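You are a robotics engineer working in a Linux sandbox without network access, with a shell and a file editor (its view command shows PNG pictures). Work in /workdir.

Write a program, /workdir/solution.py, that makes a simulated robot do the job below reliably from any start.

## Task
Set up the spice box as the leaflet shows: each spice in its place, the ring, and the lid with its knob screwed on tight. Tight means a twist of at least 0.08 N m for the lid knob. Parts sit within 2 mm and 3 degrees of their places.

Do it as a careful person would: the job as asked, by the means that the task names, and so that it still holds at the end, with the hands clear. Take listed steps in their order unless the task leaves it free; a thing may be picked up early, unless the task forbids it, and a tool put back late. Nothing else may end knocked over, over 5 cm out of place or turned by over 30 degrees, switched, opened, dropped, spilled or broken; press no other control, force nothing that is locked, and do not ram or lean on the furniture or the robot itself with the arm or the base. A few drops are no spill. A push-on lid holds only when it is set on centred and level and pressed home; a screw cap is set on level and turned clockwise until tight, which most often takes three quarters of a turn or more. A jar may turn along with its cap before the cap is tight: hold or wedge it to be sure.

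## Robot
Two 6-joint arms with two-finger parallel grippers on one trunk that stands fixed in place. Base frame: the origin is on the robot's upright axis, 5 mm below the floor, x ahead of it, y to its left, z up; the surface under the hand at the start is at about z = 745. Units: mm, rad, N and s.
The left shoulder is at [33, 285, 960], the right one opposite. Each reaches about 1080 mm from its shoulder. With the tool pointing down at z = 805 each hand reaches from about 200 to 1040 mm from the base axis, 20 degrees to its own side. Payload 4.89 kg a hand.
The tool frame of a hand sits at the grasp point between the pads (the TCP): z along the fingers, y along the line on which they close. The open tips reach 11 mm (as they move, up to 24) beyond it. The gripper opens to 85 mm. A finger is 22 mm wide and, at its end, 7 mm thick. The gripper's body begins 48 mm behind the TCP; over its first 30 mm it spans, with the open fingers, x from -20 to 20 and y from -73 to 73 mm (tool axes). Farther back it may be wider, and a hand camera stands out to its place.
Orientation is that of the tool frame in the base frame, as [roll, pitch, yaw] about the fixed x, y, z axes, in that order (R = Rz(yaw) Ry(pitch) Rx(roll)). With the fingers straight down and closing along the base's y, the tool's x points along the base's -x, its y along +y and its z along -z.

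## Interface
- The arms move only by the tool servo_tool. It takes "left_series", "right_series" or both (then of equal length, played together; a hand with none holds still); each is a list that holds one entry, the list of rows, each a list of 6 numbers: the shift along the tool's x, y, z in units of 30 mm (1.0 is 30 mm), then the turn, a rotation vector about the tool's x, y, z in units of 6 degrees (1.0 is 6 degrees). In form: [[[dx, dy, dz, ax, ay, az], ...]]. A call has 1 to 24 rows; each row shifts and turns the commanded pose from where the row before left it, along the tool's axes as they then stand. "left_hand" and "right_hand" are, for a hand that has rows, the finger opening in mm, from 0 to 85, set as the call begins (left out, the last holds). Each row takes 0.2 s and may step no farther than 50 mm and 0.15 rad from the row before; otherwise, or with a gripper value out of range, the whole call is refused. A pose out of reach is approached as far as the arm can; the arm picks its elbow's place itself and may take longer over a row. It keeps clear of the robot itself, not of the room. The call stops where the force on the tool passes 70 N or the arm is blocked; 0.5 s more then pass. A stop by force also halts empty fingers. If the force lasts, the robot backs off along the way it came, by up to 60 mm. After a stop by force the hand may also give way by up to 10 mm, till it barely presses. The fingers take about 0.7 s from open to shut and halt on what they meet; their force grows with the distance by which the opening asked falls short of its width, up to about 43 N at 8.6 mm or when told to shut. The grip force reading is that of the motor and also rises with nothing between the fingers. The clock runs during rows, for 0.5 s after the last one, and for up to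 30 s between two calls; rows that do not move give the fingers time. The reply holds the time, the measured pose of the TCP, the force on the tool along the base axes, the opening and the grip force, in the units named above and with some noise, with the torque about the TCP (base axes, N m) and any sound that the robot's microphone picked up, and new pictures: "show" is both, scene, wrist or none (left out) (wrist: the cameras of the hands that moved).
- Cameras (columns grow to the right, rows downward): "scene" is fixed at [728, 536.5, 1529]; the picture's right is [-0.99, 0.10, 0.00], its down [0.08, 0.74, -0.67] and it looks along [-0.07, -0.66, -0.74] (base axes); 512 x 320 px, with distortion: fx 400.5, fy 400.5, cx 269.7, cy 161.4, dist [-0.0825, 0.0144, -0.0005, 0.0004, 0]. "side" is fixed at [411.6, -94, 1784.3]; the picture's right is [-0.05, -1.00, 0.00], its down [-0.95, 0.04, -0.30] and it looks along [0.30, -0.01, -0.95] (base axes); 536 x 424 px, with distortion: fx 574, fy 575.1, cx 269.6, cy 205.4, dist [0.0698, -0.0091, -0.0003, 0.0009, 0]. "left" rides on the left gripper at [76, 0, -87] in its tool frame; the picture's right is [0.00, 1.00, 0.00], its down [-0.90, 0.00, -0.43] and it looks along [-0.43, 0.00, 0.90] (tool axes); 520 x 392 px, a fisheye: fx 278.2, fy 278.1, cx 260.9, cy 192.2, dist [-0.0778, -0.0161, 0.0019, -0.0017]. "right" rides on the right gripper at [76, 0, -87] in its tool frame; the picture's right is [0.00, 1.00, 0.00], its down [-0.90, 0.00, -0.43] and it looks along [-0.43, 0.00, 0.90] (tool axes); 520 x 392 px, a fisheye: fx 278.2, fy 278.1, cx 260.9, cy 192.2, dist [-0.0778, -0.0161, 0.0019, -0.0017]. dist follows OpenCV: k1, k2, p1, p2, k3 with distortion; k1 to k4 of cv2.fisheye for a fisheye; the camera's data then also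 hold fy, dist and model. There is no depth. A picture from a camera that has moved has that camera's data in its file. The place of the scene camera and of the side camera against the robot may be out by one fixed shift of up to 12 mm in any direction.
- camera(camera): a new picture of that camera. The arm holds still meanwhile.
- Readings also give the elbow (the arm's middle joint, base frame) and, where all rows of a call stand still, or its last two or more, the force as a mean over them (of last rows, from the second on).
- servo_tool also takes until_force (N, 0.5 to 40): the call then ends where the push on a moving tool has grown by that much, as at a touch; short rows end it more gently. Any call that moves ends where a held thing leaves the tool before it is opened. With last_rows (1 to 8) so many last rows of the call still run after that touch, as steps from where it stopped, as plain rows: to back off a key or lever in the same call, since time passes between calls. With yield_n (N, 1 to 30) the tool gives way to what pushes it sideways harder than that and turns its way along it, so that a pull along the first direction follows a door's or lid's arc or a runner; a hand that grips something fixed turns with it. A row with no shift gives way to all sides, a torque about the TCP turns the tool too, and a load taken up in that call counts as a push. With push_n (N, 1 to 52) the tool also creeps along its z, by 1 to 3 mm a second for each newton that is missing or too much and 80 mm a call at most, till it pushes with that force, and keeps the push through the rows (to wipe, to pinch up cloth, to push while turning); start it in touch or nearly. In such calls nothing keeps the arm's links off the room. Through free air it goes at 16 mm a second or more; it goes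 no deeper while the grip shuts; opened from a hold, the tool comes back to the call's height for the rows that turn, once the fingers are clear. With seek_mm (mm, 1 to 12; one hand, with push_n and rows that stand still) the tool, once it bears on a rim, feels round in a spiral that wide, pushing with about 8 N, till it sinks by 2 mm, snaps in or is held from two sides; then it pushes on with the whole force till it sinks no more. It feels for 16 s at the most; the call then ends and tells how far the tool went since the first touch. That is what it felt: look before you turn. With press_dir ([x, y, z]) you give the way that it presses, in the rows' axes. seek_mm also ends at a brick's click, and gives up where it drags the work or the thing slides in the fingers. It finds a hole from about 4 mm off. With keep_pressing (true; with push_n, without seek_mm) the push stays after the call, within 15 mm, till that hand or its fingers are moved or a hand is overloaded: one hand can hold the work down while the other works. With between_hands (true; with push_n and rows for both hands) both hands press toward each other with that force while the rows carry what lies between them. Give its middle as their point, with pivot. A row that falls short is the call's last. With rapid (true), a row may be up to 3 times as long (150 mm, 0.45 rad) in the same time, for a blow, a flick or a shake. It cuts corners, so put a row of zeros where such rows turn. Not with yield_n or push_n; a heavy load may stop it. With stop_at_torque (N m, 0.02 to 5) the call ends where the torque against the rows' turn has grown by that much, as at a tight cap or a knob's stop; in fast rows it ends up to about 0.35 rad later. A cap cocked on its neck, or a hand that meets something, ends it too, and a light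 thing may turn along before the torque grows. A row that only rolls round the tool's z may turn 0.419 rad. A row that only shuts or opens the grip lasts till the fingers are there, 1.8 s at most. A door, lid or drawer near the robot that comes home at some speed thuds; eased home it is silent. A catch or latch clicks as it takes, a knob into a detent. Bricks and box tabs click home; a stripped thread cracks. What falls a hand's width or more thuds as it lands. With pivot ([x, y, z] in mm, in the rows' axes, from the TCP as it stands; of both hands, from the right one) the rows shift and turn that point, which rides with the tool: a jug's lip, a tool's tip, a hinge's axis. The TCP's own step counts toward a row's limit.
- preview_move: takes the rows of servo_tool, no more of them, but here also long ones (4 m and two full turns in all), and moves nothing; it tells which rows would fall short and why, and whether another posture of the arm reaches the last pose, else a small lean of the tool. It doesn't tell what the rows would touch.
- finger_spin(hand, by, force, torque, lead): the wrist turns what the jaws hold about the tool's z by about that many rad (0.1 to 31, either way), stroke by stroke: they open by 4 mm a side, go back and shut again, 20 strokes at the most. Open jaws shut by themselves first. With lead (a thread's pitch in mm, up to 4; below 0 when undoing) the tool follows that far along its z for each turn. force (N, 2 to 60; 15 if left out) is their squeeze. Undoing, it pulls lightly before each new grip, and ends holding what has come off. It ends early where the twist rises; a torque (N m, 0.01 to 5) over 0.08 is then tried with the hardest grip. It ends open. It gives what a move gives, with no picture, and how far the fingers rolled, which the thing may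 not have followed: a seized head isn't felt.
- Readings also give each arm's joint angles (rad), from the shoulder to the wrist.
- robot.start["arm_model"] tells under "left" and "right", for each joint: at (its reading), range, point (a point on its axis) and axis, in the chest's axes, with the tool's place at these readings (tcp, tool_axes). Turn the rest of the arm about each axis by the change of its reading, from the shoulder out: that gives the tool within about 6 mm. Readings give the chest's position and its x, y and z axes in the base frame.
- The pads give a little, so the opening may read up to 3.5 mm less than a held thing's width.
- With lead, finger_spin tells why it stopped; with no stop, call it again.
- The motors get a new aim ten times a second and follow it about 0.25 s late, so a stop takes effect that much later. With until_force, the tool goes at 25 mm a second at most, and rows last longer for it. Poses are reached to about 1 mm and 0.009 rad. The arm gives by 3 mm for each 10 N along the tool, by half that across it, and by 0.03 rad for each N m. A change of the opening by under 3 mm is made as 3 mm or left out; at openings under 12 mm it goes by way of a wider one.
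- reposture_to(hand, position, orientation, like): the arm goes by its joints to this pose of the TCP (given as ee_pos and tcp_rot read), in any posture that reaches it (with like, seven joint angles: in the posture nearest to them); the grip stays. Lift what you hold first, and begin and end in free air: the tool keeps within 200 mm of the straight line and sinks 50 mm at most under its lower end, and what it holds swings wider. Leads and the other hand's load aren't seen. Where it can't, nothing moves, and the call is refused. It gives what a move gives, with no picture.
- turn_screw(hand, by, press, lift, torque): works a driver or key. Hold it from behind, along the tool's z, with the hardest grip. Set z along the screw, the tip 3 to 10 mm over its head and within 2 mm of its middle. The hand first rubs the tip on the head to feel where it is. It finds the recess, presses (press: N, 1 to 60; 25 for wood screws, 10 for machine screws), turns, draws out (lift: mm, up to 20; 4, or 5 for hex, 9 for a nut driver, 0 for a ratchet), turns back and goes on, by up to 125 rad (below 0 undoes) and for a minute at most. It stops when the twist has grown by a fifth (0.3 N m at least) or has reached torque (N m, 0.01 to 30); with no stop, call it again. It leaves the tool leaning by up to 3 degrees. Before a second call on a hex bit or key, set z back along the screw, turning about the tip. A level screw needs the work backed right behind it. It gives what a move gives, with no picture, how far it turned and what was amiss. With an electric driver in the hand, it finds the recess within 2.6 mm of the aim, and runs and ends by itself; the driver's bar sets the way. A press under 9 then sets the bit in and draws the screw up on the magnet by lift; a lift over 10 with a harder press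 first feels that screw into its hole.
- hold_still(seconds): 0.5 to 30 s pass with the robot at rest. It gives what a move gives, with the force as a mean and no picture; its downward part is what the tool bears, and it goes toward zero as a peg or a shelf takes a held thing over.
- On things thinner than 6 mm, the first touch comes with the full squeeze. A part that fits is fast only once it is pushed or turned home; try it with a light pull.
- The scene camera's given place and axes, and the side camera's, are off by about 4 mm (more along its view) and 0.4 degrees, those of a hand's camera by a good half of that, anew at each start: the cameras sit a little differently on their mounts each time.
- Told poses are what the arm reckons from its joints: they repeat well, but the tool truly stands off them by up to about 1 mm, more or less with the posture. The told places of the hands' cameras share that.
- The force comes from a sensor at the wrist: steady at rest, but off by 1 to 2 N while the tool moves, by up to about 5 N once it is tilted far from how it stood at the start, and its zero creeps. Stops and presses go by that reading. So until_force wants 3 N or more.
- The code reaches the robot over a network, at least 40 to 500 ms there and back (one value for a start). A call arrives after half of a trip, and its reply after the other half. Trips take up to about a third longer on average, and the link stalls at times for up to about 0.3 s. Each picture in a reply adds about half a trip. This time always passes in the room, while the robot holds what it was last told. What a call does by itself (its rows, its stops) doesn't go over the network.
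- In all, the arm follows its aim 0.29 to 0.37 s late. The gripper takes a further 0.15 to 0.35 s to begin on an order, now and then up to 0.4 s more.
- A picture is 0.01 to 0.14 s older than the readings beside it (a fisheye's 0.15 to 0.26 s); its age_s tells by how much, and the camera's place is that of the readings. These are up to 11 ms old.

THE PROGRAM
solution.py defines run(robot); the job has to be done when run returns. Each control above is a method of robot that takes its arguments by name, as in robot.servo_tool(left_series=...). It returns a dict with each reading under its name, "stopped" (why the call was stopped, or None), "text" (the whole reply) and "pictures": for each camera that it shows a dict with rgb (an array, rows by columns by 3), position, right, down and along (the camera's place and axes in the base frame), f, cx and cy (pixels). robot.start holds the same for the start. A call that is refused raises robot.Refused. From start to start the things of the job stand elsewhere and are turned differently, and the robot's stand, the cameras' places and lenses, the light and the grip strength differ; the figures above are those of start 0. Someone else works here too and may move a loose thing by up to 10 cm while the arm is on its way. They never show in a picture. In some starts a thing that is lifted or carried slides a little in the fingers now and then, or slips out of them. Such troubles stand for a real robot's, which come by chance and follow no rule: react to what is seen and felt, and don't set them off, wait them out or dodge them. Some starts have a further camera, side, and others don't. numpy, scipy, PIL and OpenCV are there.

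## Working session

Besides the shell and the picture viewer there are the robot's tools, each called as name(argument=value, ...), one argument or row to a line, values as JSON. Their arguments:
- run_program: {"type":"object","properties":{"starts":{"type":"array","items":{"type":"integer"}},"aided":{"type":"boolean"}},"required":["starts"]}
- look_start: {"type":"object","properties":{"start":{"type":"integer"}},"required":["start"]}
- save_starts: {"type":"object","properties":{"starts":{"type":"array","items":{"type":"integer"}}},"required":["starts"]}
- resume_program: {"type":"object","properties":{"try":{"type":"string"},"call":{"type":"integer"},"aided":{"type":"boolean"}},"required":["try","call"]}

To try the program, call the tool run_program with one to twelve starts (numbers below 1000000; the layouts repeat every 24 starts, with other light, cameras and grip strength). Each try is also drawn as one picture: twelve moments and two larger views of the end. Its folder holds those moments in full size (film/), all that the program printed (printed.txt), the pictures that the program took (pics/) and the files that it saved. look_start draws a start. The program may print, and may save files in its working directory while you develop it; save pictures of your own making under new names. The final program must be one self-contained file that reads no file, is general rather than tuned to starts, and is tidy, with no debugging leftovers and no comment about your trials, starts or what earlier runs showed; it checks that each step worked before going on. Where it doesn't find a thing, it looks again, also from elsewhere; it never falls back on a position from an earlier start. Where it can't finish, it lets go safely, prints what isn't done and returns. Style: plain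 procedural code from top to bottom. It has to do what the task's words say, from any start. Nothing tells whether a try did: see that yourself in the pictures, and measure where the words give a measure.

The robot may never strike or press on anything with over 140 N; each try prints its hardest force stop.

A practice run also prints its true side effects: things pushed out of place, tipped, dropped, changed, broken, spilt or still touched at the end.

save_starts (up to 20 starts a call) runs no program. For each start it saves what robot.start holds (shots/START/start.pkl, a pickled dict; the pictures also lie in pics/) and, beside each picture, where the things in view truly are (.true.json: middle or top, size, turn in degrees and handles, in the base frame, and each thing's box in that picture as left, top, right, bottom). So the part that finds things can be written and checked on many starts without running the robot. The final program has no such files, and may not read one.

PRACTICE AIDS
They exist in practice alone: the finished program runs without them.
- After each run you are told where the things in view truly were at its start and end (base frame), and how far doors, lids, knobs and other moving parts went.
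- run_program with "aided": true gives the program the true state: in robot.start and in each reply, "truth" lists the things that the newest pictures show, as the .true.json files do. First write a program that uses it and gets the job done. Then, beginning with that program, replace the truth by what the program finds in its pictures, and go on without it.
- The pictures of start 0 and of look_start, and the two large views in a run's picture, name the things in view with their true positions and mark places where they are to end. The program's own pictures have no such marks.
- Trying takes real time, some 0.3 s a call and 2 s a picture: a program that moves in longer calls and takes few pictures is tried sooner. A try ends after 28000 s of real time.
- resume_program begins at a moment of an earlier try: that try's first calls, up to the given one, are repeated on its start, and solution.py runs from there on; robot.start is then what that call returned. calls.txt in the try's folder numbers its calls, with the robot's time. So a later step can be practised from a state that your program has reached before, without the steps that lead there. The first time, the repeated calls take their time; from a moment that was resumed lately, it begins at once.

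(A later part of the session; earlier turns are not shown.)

View /workdir/dev/m_scene_0.png

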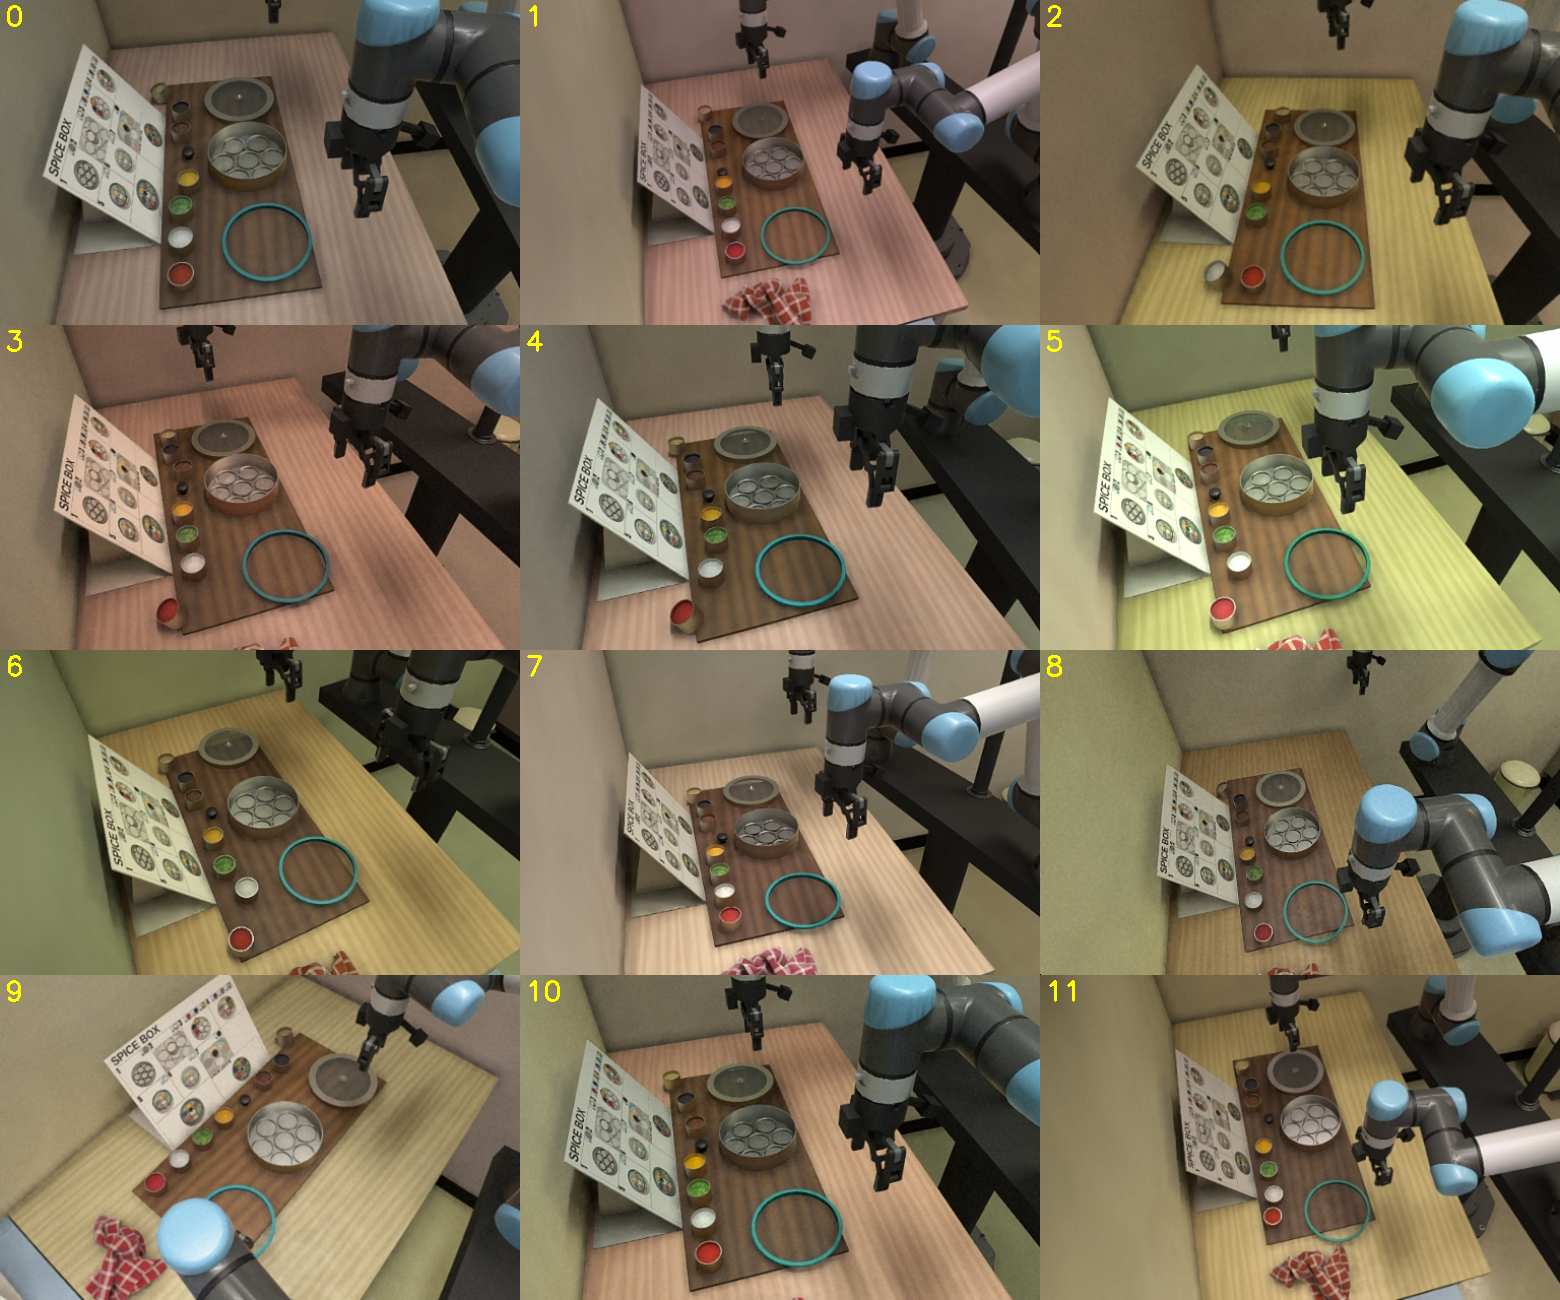

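View /workdir/dev/m_side_0.png

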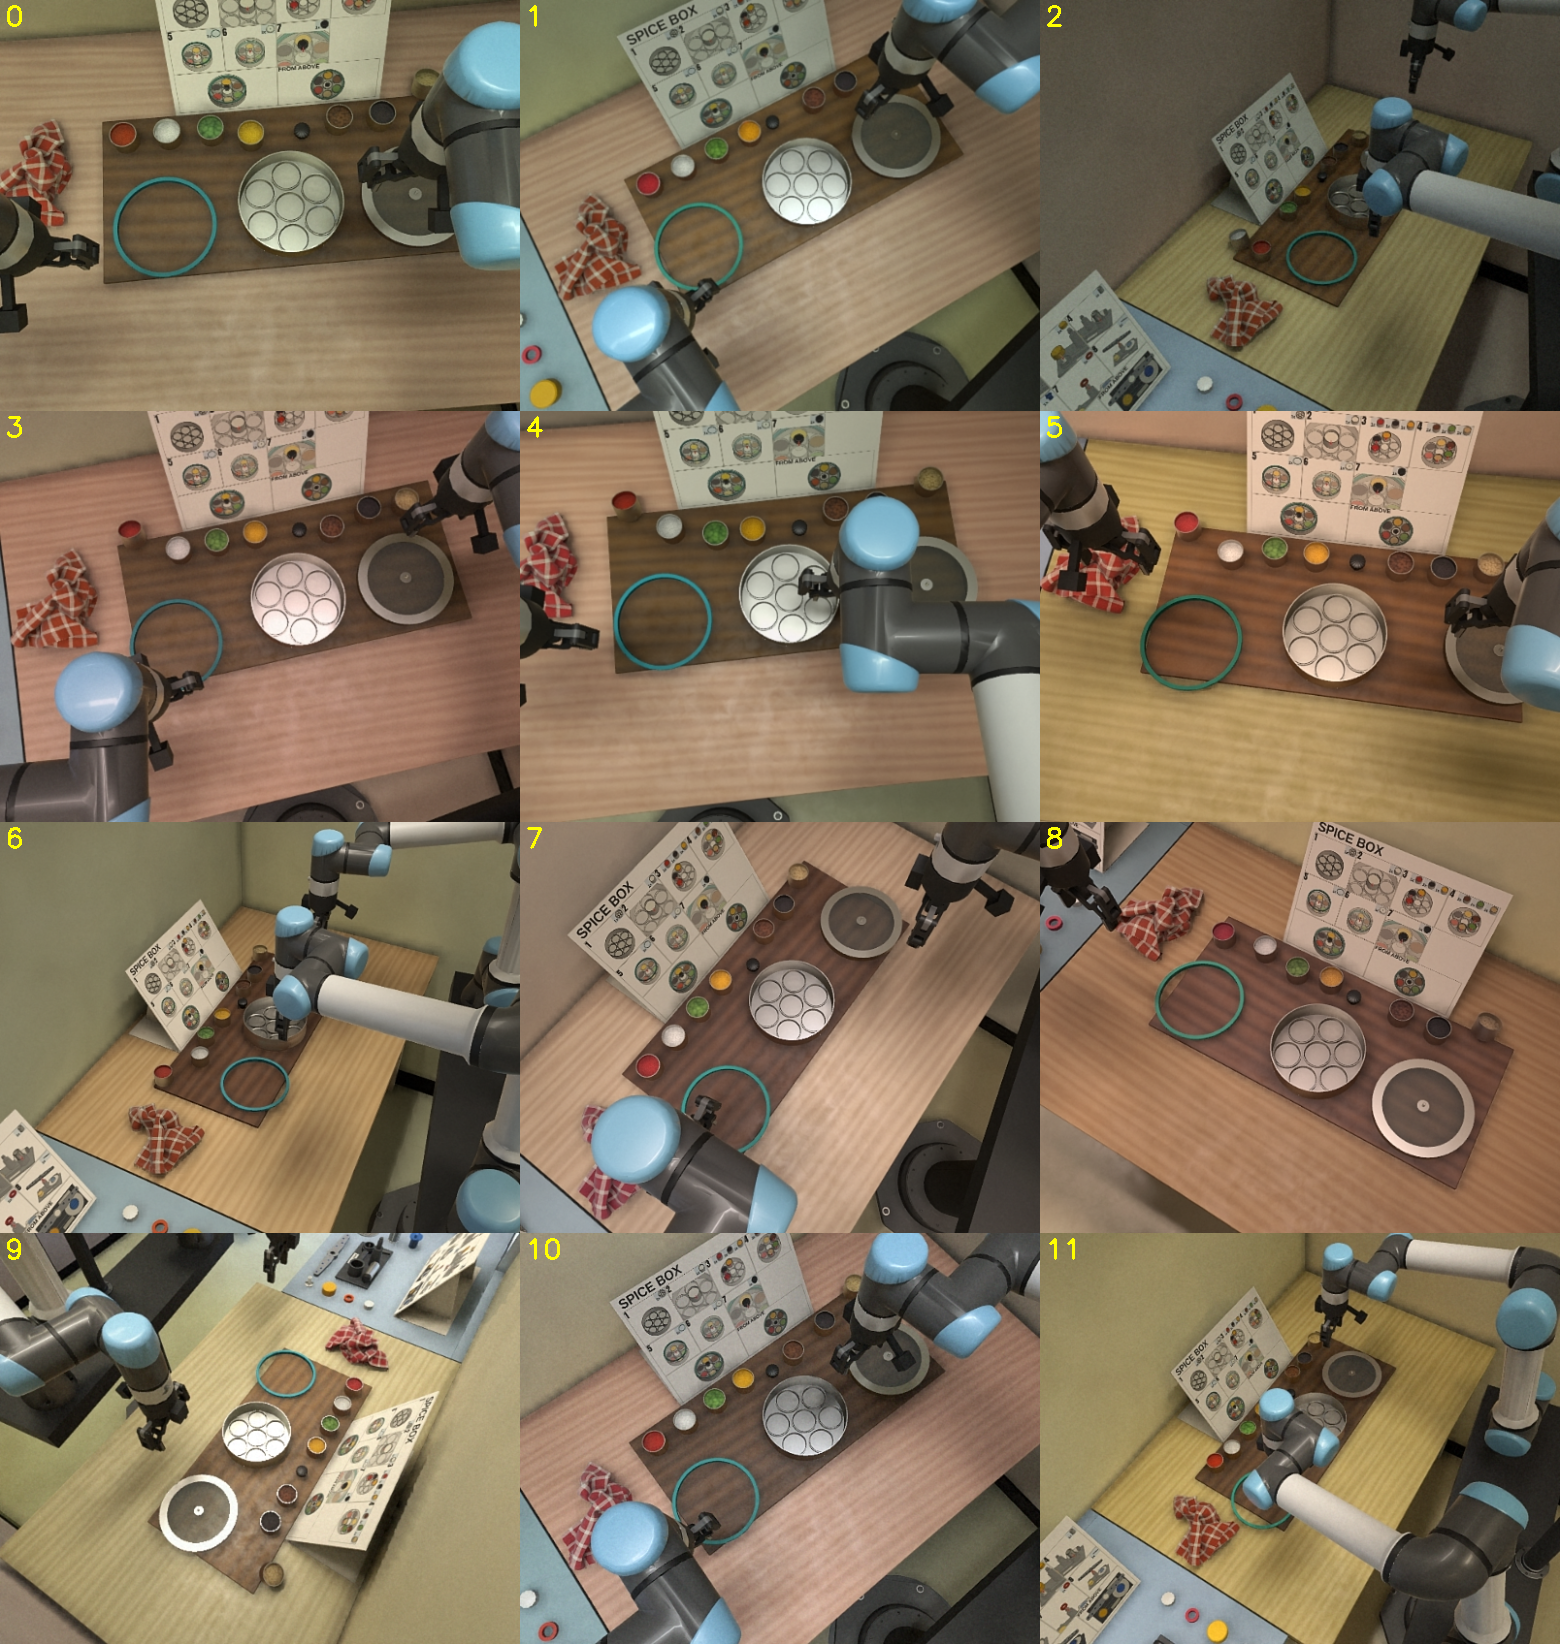

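```bash
cd /workdir; cat > dev/lib0.py <<'E'
import numpy as np, cv2, pickle
from scipy.spatial.transform import Rotation as Rot
DOWN=np.diag([-1.,1.,-1.])
S={}
def rz(a): return Rot.from_euler('z',a).as_matrix()
def ry(a): return Rot.from_euler('y',a).as_matrix()
def rx(a): return Rot.from_euler('x',a).as_matrix()
def pose(h):
    r=S['r']; return np.array(r[h+'_ee_pos'],float), Rot.from_euler('xyz',r[h+'_tcp_rot']).as_matrix()
def rows_to(p,R,p1,R1,step=40,turn=0.14,n=1):
    w=Rot.from_matrix(R.T@R1).as_rotvec()
    n=int(max(n,np.ceil(np.linalg.norm(p1-p)/step),np.ceil(np.linalg.norm(w)/turn)))
    rows=[];Rc=R
    for i in range(n):
        rows.append([*map(float,Rc.T@(p1-p)/n/30),*map(float,np.degrees(w/n)/6)])
        Rc=Rc@Rot.from_rotvec(w/n).as_matrix()
    return rows
def servo(robot,h,rows,opening=None,**kw):
    for i in range(0,len(rows),24):
        a={h+'_series':[rows[i:i+24]]}
        if opening is not None: a[h+'_hand']=float(opening)
        S['r']=robot.servo_tool(**a,**kw)
        if S['r']['stopped']: print('STOP',S['r']['stopped']); break
    return S['r']
def move(robot,h,p1,R1=None,opening=None,step=40,turn=0.14,n=1,**kw):
    p,R=pose(h)
    R1=R if R1 is None else R1
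    r=servo(robot,h,rows_to(p,R,np.array(p1,float),R1,step,turn,n),opening,**kw)
    p,R=pose(h)
    print('move',h,np.round(p1,1),'err',np.round(p-p1,1),np.round(np.degrees(Rot.from_matrix(R@R1.T).as_rotvec()),2),'F',r[h+'_ft_force'],'T',r[h+'_ft_torque'],'op',r[h+'_opening'],r[h+'_grip_force'],'t',r['t'])
    return r
CAMP=np.array([76,0,-87.]); CAMA=np.array([-0.4305,0,0.9026])
def cam_pose(target,dist,elev,yaw):
    # camera looks at target, elev below horizontal
    R=rz(yaw)@ry(elev-np.arctan2(0.9026,0.4305))@DOWN
    return np.array(target)-dist*(R@CAMA)-R@CAMP,R
def snap(robot,cam,name):
    r=robot.camera(camera=cam)
    pickle.dump(r,open(name+'.pkl','wb'))
    cv2.imwrite('my_'+name+'.png',r['pictures'][cam]['rgb'][:,:,::-1])
    return r
def things(r):
    t=r['truth']
    if isinstance(t,dict): t=t['things']
    return {x['name']:x for x in t}
E
cat dev/lib0.py > solution.py; cat >> solution.py <<'E'
def run(robot):
    S['r']=robot.start
    T=things(robot.start)
    b=T['spice board']; yaw=np.radians(b['yaw']+90); bc=np.array(b['centre']); B=rz(yaw)
    move(robot,'left',[450,400,1100],DOWN)
    lc=bc+B@[225,0,130]
    k=0
    for off,d in [((0,0,0),260),((30,110,60),165),((30,0,60),165),((30,-110,60),165),((0,110,0),165),((0,0,0),165),((0,-110,0),165),((-35,90,-70),175),((-35,-90,-70),175)]:
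        p,R=cam_pose(lc+B@off,d,np.radians(35),yaw)
        move(robot,'right',p,R)
        r=snap(robot,'right','leaf%d'%k);k+=1
        if k==1: print(r['text']); print(r.keys()); print(things(r).get('spice box leaflet'))
    for n in ['spice tin','glazed lid','lid knob','sealing ring']:
        c=np.array(T[n]['centre'])
        for el,d in [(90,230),(50,200)]:
            p,R=cam_pose(c,d,np.radians(el),yaw)
            p0,_=pose('right')
            move(robot,'right',[p[0],p[1],max(p[2],p0[2],900)],R)
            move(robot,'right',p,R)
            snap(robot,'right',n.split()[-1]+str(el))
E
```

```text
(no output)
```

run_program(
  starts=[3],
  aided=true,
)

```text
start 3: the program ran to its end; ended at 52 s after 43 calls; force stops 0; side effects: none; picture: runs/004_start3/film.png
truly, at the start (base frame, mm): spice tin middle [660.0, -141.0, 773.0], turned -97.0 degrees; salt cup middle [854.0, 62.0, 766.0], turned 83.0 degrees; turmeric cup middle [833.0, -107.0, 766.0], turned 83.0 degrees; mustard cup middle [801.0, -360.0, 766.0], turned 83.0 degrees; chilli cup middle [925.0, 148.0, 763.0], turned 175.0 degrees; coriander cup middle [791.0, -444.0, 766.0], turned 83.0 degrees; cardamom cup middle [843.0, -22.0, 766.0], turned 83.0 degrees; clove cup middle [788.0, -268.0, 766.0], turned -4.0 degrees; sealing ring middle [662.0, 131.0, 753.0], turned 1.0 degrees; glazed lid middle [631.0, -379.0, 763.0], turned 83.0 degrees; lid knob middle [811.0, -203.0, 760.0], turned -100.0 degrees; spice board middle [712.0, -147.0, 742.0], turned -97.0 degrees; spice box leaflet middle [971.0, -179.0, 869.0], turned -97.0 degrees; napkin middle [818.0, 332.0, 762.0], its own corners [[936.0, 276.0, 737.0], [818.0, 320.0, 737.0], [747.0, 285.0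, 737.0], [857.0, 430.0, 739.0]], 20% lying open
truly, at the end (base frame, mm): spice tin middle [660.0, -141.0, 773.0], turned -97.0 degrees; salt cup middle [854.0, 62.0, 766.0], turned 83.0 degrees; turmeric cup middle [833.0, -107.0, 766.0], turned 83.0 degrees; mustard cup middle [801.0, -360.0, 766.0], turned 83.0 degrees; chilli cup middle [925.0, 148.0, 763.0], turned 175.0 degrees; coriander cup middle [791.0, -444.0, 766.0], turned 83.0 degrees; cardamom cup middle [843.0, -22.0, 766.0], turned 83.0 degrees; clove cup middle [788.0, -268.0, 766.0], turned -4.0 degrees; sealing ring middle [662.0, 131.0, 753.0], turned 1.0 degrees; glazed lid middle [631.0, -379.0, 763.0], turned 83.0 degrees; lid knob middle [811.0, -203.0, 760.0], turned -100.0 degrees; napkin middle [818.0, 332.0, 762.0], its own corners [[936.0, 276.0, 737.0], [818.0, 320.0, 737.0], [747.0, 285.0, 737.0], [857.0, 430.0, 739.0]], 20% lying open; spice board middle [712.0, -147.0, 742.0], turned -97.0 degrees; pump impeller middle [550.0, 582.0, 753.0], turned 103.0 degrees; pump cover middle [635.0, 572.0, 750.0], turned 83.0 degrees; bearing ring middle [719.0, 562.0, 742.0], turned 83.0 degrees
[ 0.18 -0.03 -0.09] F [-0.5, -0.3, -0.2] T [0.08, -0.07, -0.02] op 85.3 0.0 t 16.9
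move right [877.4 -76.6 864.1] err [-0.8  0.2 -1.1] [-0.21 -0.27  0.28] F [-0.8, -1.1, 0.1] T [0.15, -0.09, 0.08] op 85.3 0.1 t 19.1
move right [ 855.5 -255.3  864.1] err [-0.1 -0.3 -0.1] [0.19 0.09 0.02] F [-0.8, -0.2, -0.6] T [0.05, -0.13, 0.01] op 85.3 0.0 t 21.4
move right [ 690.9 -144.8  900. ] err [0.3 1.1 0.6] [-0.35 -0.07  0.08] F [0.8, 1.2, -0.7] T [-0.13, 0.11, 0.1] op 85.3 0.3 t 23.8
move right [ 690.9 -144.8  891.8] err [-0.1  0.1 -0.7] [ 0.17 -0.14  0.  ] F [0.3, 0.2, -0.5] T [-0.02, 0.05, 0.05] op 85.3 0.1 t 24.8
move right [ 627.1 -137.   900. ] err [-0.1  0.2  0.7] [-0.07  0.19 -0.05] F [0.3, -1.0, -0.1] T [0.16, 0.02, 0.01] op 85.3 0.1 t 26.8
move right [ 627.1 -137.   861. ] err [-0.2  0.4 -0. ] [ 0.05  0.11 -0.02] F [-0.1, -0.8, 0.1] T [0.12, 0.0, 0.05] op 85.3 0.0 t 27.8
move right [ 661.9 -382.8  900. ] err [-0.3 -1.2  0.6] [ 0.34 -0.04 -0.19] F [0.4, 0.8, -0.2] T [-0.11, 0.05, 0.07] op 85.3 0.1 t 30.2
move right [ 661.9 -382.8  881.8] err [ 0.4  0.3 -0.4] [-0.26  0.26 -0.17] F [0.4, 0.7, -0.2] T [-0.1, 0.03, 0.07] op 85.3 0.1 t 31.2
move right [ 598.1 -375.   900. ] err [ 0.1 -0.4 -0.6] [ 0.04 -0.4   0.11] F [-0.2, -0.2, -0.1] T [0.05, -0.02, 0.0] op 85.3 0.0 t 33.4
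move right [ 598.1 -375.   851. ] err [-0.7  0.4  0.1] [-0.16  0.31  0.15] F [-0.1, -0.4, 0.5] T [0.1, 0.02, 0.02] op 85.3 0.0 t 34.6
move right [ 841.9 -206.8  900. ] err [-7.9 -6.9 -2.4] [ 0.03 -1.28 -0.28] F [0.2, 0.9, -0.5] T [-0.09, 0.04, 0.06] op 85.3 0.1 t 38.4
move right [ 841.9 -206.8  878.8] err [-7.4 -3.7 15.6] [ 0.13 -1.29 -0.33] F [0.0, 0.0, -0.2] T [0.01, -0.01, 0.02] op 85.3 0.1 t 40.2
move right [ 778.1 -199.   900. ] err [-0.4 -0.4 -0.5] [-0.03  0.01  0.2 ] F [-0.7, 0.0, -0.1] T [0.04, -0.1, -0.02] op 85.3 0.0 t 42.5
move right [ 778.1 -199.   848. ] err [ 0.4 -0.4 -0.2] [-0.03  0.07  0.2 ] F [-0.7, -0.7, 0.4] T [0.11, -0.08, 0.05] op 85.3 0.0 t 43.8
move right [692.9 127.2 900. ] err [  3.5 -14.8  -2.9] [-0.07 -2.13 -0.17] F [-0.1, 0.0, 0.1] T [0.01, -0.04, 0.03] op 85.3 0.1 t 46.9
move right [692.9 127.2 871.8] err [  1.1 -10.7  16.5] [ 0.15 -1.64 -0.12] F [0.5, 0.3, -0.5] T [-0.02, 0.07, 0.06] op 85.3 0.0 t 47.9
move right [629.1 135.  900. ] err [0.8 0.2 0.3] [ 0.12  0.28 -0.17] F [0.1, -0.3, -0.4] T [0.06, -0.01, -0.02] op 85.3 0.1 t 50.0
move right [629.1 135.  841. ] err [-0.4 -0.1 -0.2] [-0.22 -0.14  0.27] F [-0.7, -0.9, 0.2] T [0.12, -0.08, 0.04] op 85.3 0.1 t 51.1
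```

```bash
cd /workdir/runs/004_start3; ls . pics; head -60 printed.txt; head calls.txt; python3 -c "
import cv2,numpy as np
for k in range(9):
    im=cv2.imread('my_leaf%d.png'%k)[::-1,::-1]
    cv2.imwrite('/workdir/dev/leaf%d.png'%k,cv2.resize(im,None,fx=2.5,fy=2.5,interpolation=cv2.INTER_CUBIC))
"
```

```text
.:
calls.txt
film
film.png
knob50.pkl
knob90.pkl
leaf0.pkl
leaf1.pkl
leaf2.pkl
leaf3.pkl
leaf4.pkl
leaf5.pkl
leaf6.pkl
leaf7.pkl
leaf8.pkl
lid50.pkl
lid90.pkl
my_knob50.png
my_knob90.png
my_leaf0.png
my_leaf1.png
my_leaf2.png
my_leaf3.png
my_leaf4.png
my_leaf5.png
my_leaf6.png
my_leaf7.png
my_leaf8.png
my_lid50.png
my_lid90.png
my_ring50.png
my_ring90.png
my_tin50.png
my_tin90.png
pics
printed.txt
ring50.pkl
ring90.pkl
solution.py
tin50.pkl
tin90.pkl

pics:
000_left.json
000_left.png
000_right.json
000_right.png
000_scene.json
000_scene.png
000_side.json
000_side.png
003_right.json
003_right.png
006_right.json
006_right.png
008_right.json
008_right.png
010_right.json
010_right.png
013_right.json
013_right.png
015_right.json
015_right.png
018_right.json
018_right.png
020_right.json
020_right.png
022_right.json
022_right.png
026_right.json
026_right.png
029_right.json
029_right.png
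033_right.json
033_right.png
036_right.json
036_right.png
040_right.json
040_right.png
044_right.json
044_right.png
047_right.json
047_right.png
051_right.json
051_right.png
move left [ 450  400 1100] err [-0.3  0.1  0.5] [-0.21 -0.17  0.03] F [0.2, -0.9, -0.1] T [0.13, 0.02, 0.0] op 85.3 0.0 t 2.1
move right [ 832.1 -161.7  982.8] err [-0.   0.4 -0. ] [-0.03  0.4  -0.13] F [-0.8, -0.4, 0.1] T [0.07, -0.13, 0.03] op 85.3 0.0 t 4.4
taken
dict_keys(['stopped', 'text', 'taken', 'truth', 'pictures'])
{'name': 'spice box leaflet', 'centre': [971.0, -179.0, 869.0], 'size': [420.0, 193.0, 265.0], 'yaw': -97.0, 'tilt': 0, 'foot_top_z': [737.0, 1002.0]}
move right [952.5 -65.7 988.3] err [-1.  -0.3  0.8] [-0.28 -0.03  0.16] F [-1.0, -1.5, -0.4] T [0.2, -0.13, 0.09] op 85.3 0.1 t 6.3
move right [ 939.1 -174.9  988.3] err [ 0.3 -0.1 -0.6] [ 0.26 -0.56  0.16] F [-0.2, -0.1, -0.8] T [0.04, -0.07, -0.03] op 85.3 0.0 t 8.1
move right [ 925.7 -284.1  988.3] err [-0.   0.5 -0.4] [-0.04 -0.12 -0.33] F [-0.8, -0.3, -0.1] T [0.06, -0.11, 0.01] op 85.3 0.1 t 9.7
move right [922.8 -62.1 928.3] err [-1.3  0.4  0.3] [-0.14  0.3   0.1 ] F [-0.1, -1.0, 0.0] T [0.15, -0.02, 0.06] op 85.3 0.0 t 11.9
move right [ 909.3 -171.2  928.3] err [ 1.2 -0.2 -1.2] [ 0.2   0.14 -0.09] F [-0.4, -0.7, 0.2] T [0.12, -0.03, 0.05] op 85.3 0.0 t 14.4
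move right [ 895.9 -280.4  928.3] err [-0.3 -0.3  1.7] [ 0.18 -0.03 -0.09] F [-0.5, -0.3, -0.2] T [0.08, -0.07, -0.02] op 85.3 0.0 t 16.9
move right [877.4 -76.6 864.1] err [-0.8  0.2 -1.1] [-0.21 -0.27  0.28] F [-0.8, -1.1, 0.1] T [0.15, -0.09, 0.08] op 85.3 0.1 t 19.1
move right [ 855.5 -255.3  864.1] err [-0.1 -0.3 -0.1] [0.19 0.09 0.02] F [-0.8, -0.2, -0.6] T [0.05, -0.13, 0.01] op 85.3 0.0 t 21.4
move right [ 690.9 -144.8  900. ] err [0.3 1.1 0.6] [-0.35 -0.07  0.08] F [0.8, 1.2, -0.7] T [-0.13, 0.11, 0.1] op 85.3 0.3 t 23.8
move right [ 690.9 -144.8  891.8] err [-0.1  0.1 -0.7] [ 0.17 -0.14  0.  ] F [0.3, 0.2, -0.5] T [-0.02, 0.05, 0.05] op 85.3 0.1 t 24.8
move right [ 627.1 -137.   900. ] err [-0.1  0.2  0.7] [-0.07  0.19 -0.05] F [0.3, -1.0, -0.1] T [0.16, 0.02, 0.01] op 85.3 0.1 t 26.8
move right [ 627.1 -137.   861. ] err [-0.2  0.4 -0. ] [ 0.05  0.11 -0.02] F [-0.1, -0.8, 0.1] T [0.12, 0.0, 0.05] op 85.3 0.0 t 27.8
move right [ 661.9 -382.8  900. ] err [-0.3 -1.2  0.6] [ 0.34 -0.04 -0.19] F [0.4, 0.8, -0.2] T [-0.11, 0.05, 0.07] op 85.3 0.1 t 30.2
move right [ 661.9 -382.8  881.8] err [ 0.4  0.3 -0.4] [-0.26  0.26 -0.17] F [0.4, 0.7, -0.2] T [-0.1, 0.03, 0.07] op 85.3 0.1 t 31.2
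move right [ 598.1 -375.   900. ] err [ 0.1 -0.4 -0.6] [ 0.04 -0.4   0.11] F [-0.2, -0.2, -0.1] T [0.05, -0.02, 0.0] op 85.3 0.0 t 33.4
move right [ 598.1 -375.   851. ] err [-0.7  0.4  0.1] [-0.16  0.31  0.15] F [-0.1, -0.4, 0.5] T [0.1, 0.02, 0.02] op 85.3 0.0 t 34.6
move right [ 841.9 -206.8  900. ] err [-7.9 -6.9 -2.4] [ 0.03 -1.28 -0.28] F [0.2, 0.9, -0.5] T [-0.09, 0.04, 0.06] op 85.3 0.1 t 38.4
move right [ 841.9 -206.8  878.8] err [-7.4 -3.7 15.6] [ 0.13 -1.29 -0.33] F [0.0, 0.0, -0.2] T [0.01, -0.01, 0.02] op 85.3 0.1 t 40.2
move right [ 778.1 -199.   900. ] err [-0.4 -0.4 -0.5] [-0.03  0.01  0.2 ] F [-0.7, 0.0, -0.1] T [0.04, -0.1, -0.02] op 85.3 0.0 t 42.5
move right [ 778.1 -199.   848. ] err [ 0.4 -0.4 -0.2] [-0.03  0.07  0.2 ] F [-0.7, -0.7, 0.4] T [0.11, -0.08, 0.05] op 85.3 0.0 t 43.8
move right [692.9 127.2 900. ] err [  3.5 -14.8  -2.9] [-0.07 -2.13 -0.17] F [-0.1, 0.0, 0.1] T [0.01, -0.04, 0.03] op 85.3 0.1 t 46.9
move right [692.9 127.2 871.8] err [  1.1 -10.7  16.5] [ 0.15 -1.64 -0.12] F [0.5, 0.3, -0.5] T [-0.02, 0.07, 0.06] op 85.3 0.0 t 47.9
move right [629.1 135.  900. ] err [0.8 0.2 0.3] [ 0.12  0.28 -0.17] F [0.1, -0.3, -0.4] T [0.06, -0.01, -0.02] op 85.3 0.1 t 50.0
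move right [629.1 135.  841. ] err [-0.4 -0.1 -0.2] [-0.22 -0.14  0.27] F [-0.7, -0.9, 0.2] T [0.12, -0.08, 0.04] op 85.3 0.1 t 51.1
1 2.1 s servo_tool
2 4.4 s servo_tool
3 4.6 s camera
4 6.3 s servo_tool
5 6.4 s camera
6 8.1 s servo_tool
7 8.2 s camera
8 9.7 s servo_tool
9 9.8 s camera
10 11.9 s servo_tool
```

View /workdir/dev/leaf0.png

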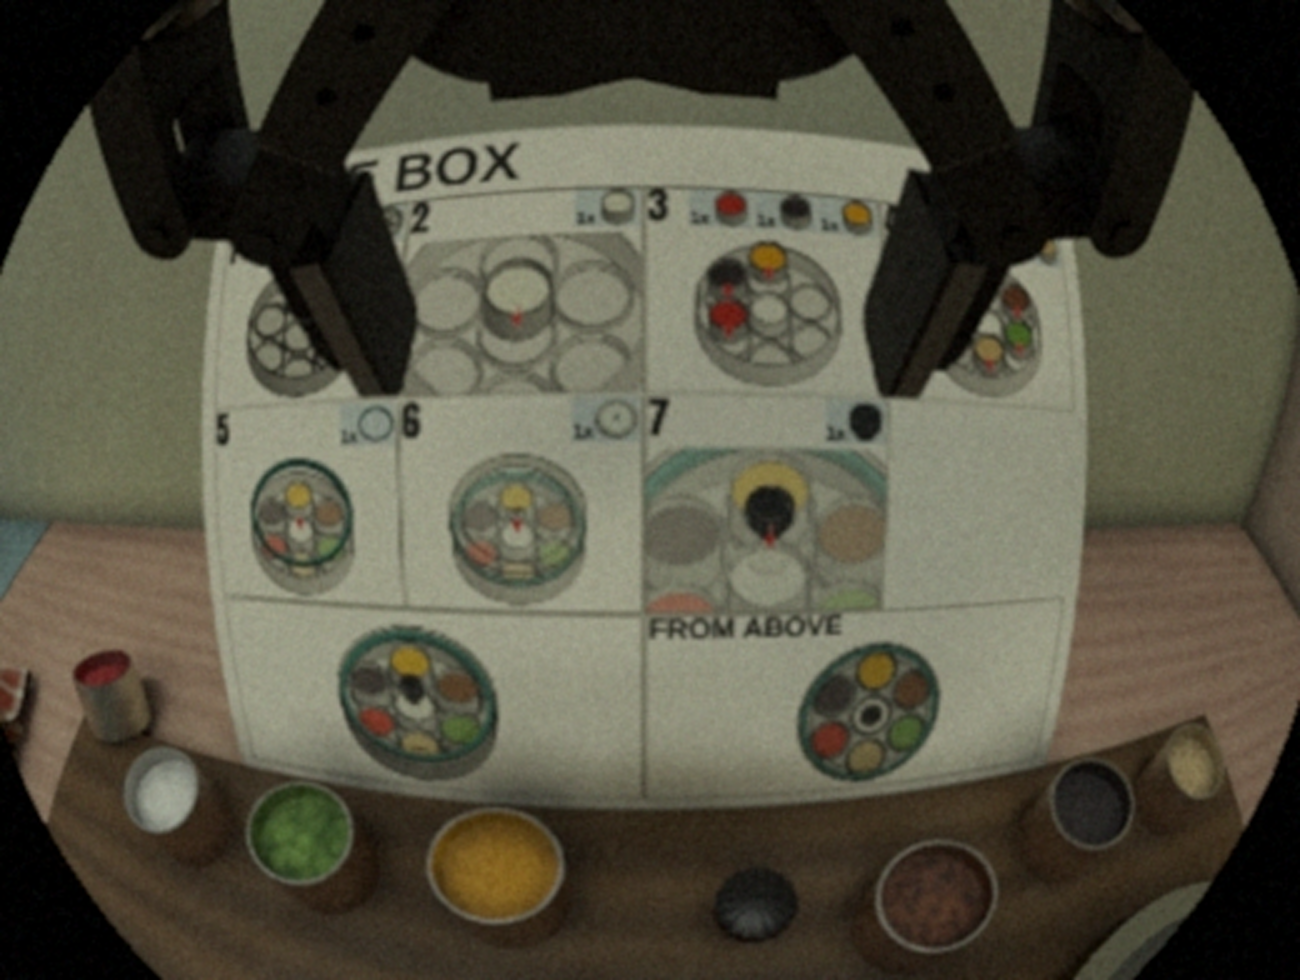

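View /workdir/runs/004_start3/film.png

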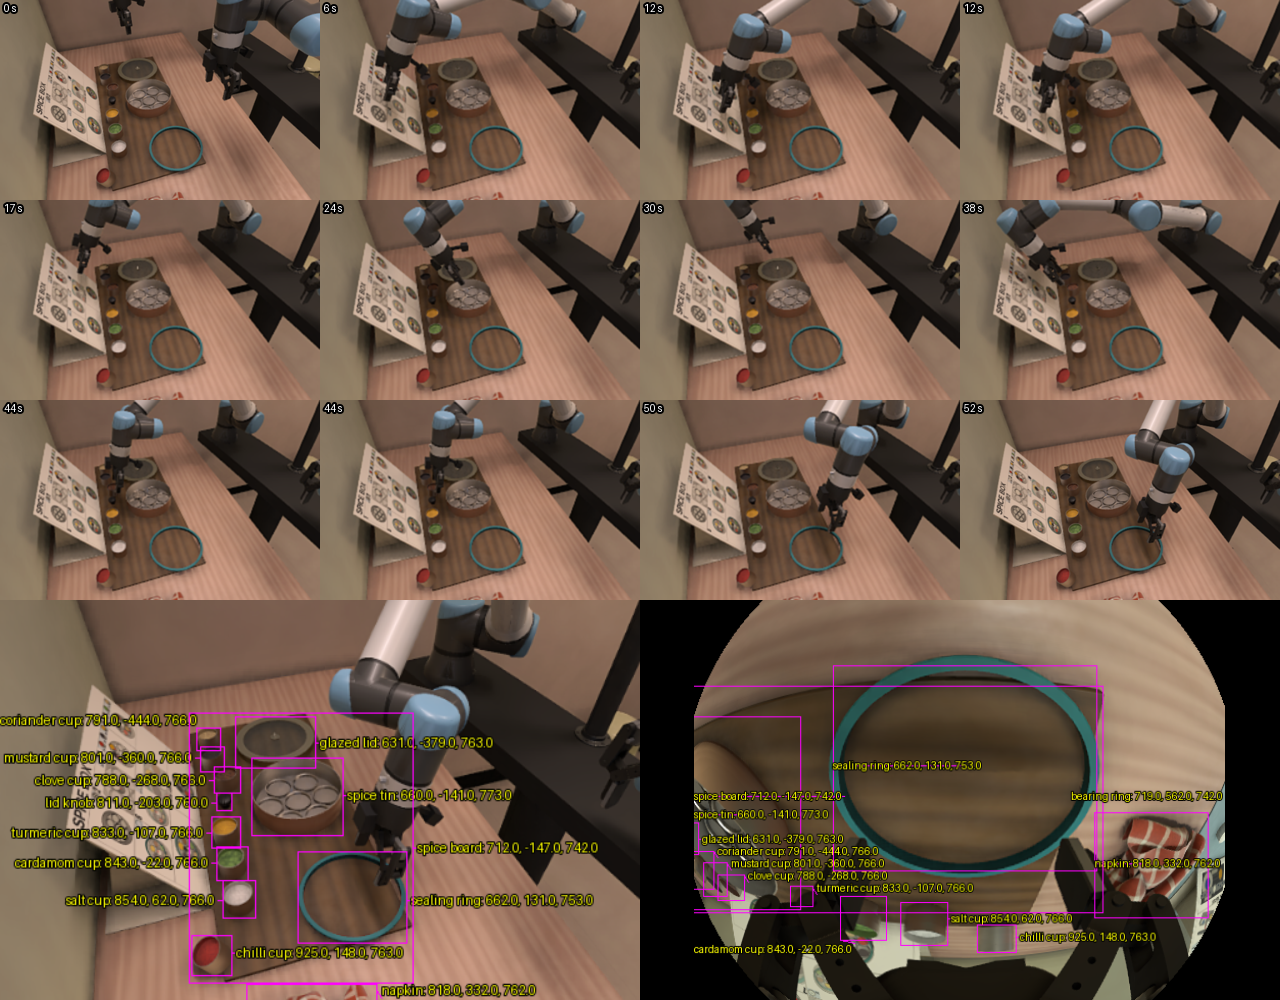

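```bash
cd /workdir/runs/004_start3; python3 -c "
import cv2,numpy as np
def L(n,s=1.7):
    im=cv2.imread('my_%s.png'%n)[::-1,::-1]
    im=(255*(im/255.)**0.7).astype(np.uint8)
    return cv2.resize(im,None,fx=s,fy=s,interpolation=cv2.INTER_CUBIC)
cv2.imwrite('/workdir/dev/a.png',np.vstack([np.hstack([L('leaf1'),L('leaf3')]),np.hstack([L('leaf2'),L('leaf5')])]))
cv2.imwrite('/workdir/dev/b.png',np.vstack([np.hstack([L('tin90'),L('tin50')]),np.hstack([L('lid90'),L('lid50')])]))
cv2.imwrite('/workdir/dev/c.png',np.vstack([np.hstack([L('knob90'),L('knob50')]),np.hstack([L('ring90'),L('leaf8')])]))
"
```

```text
(no output)
```

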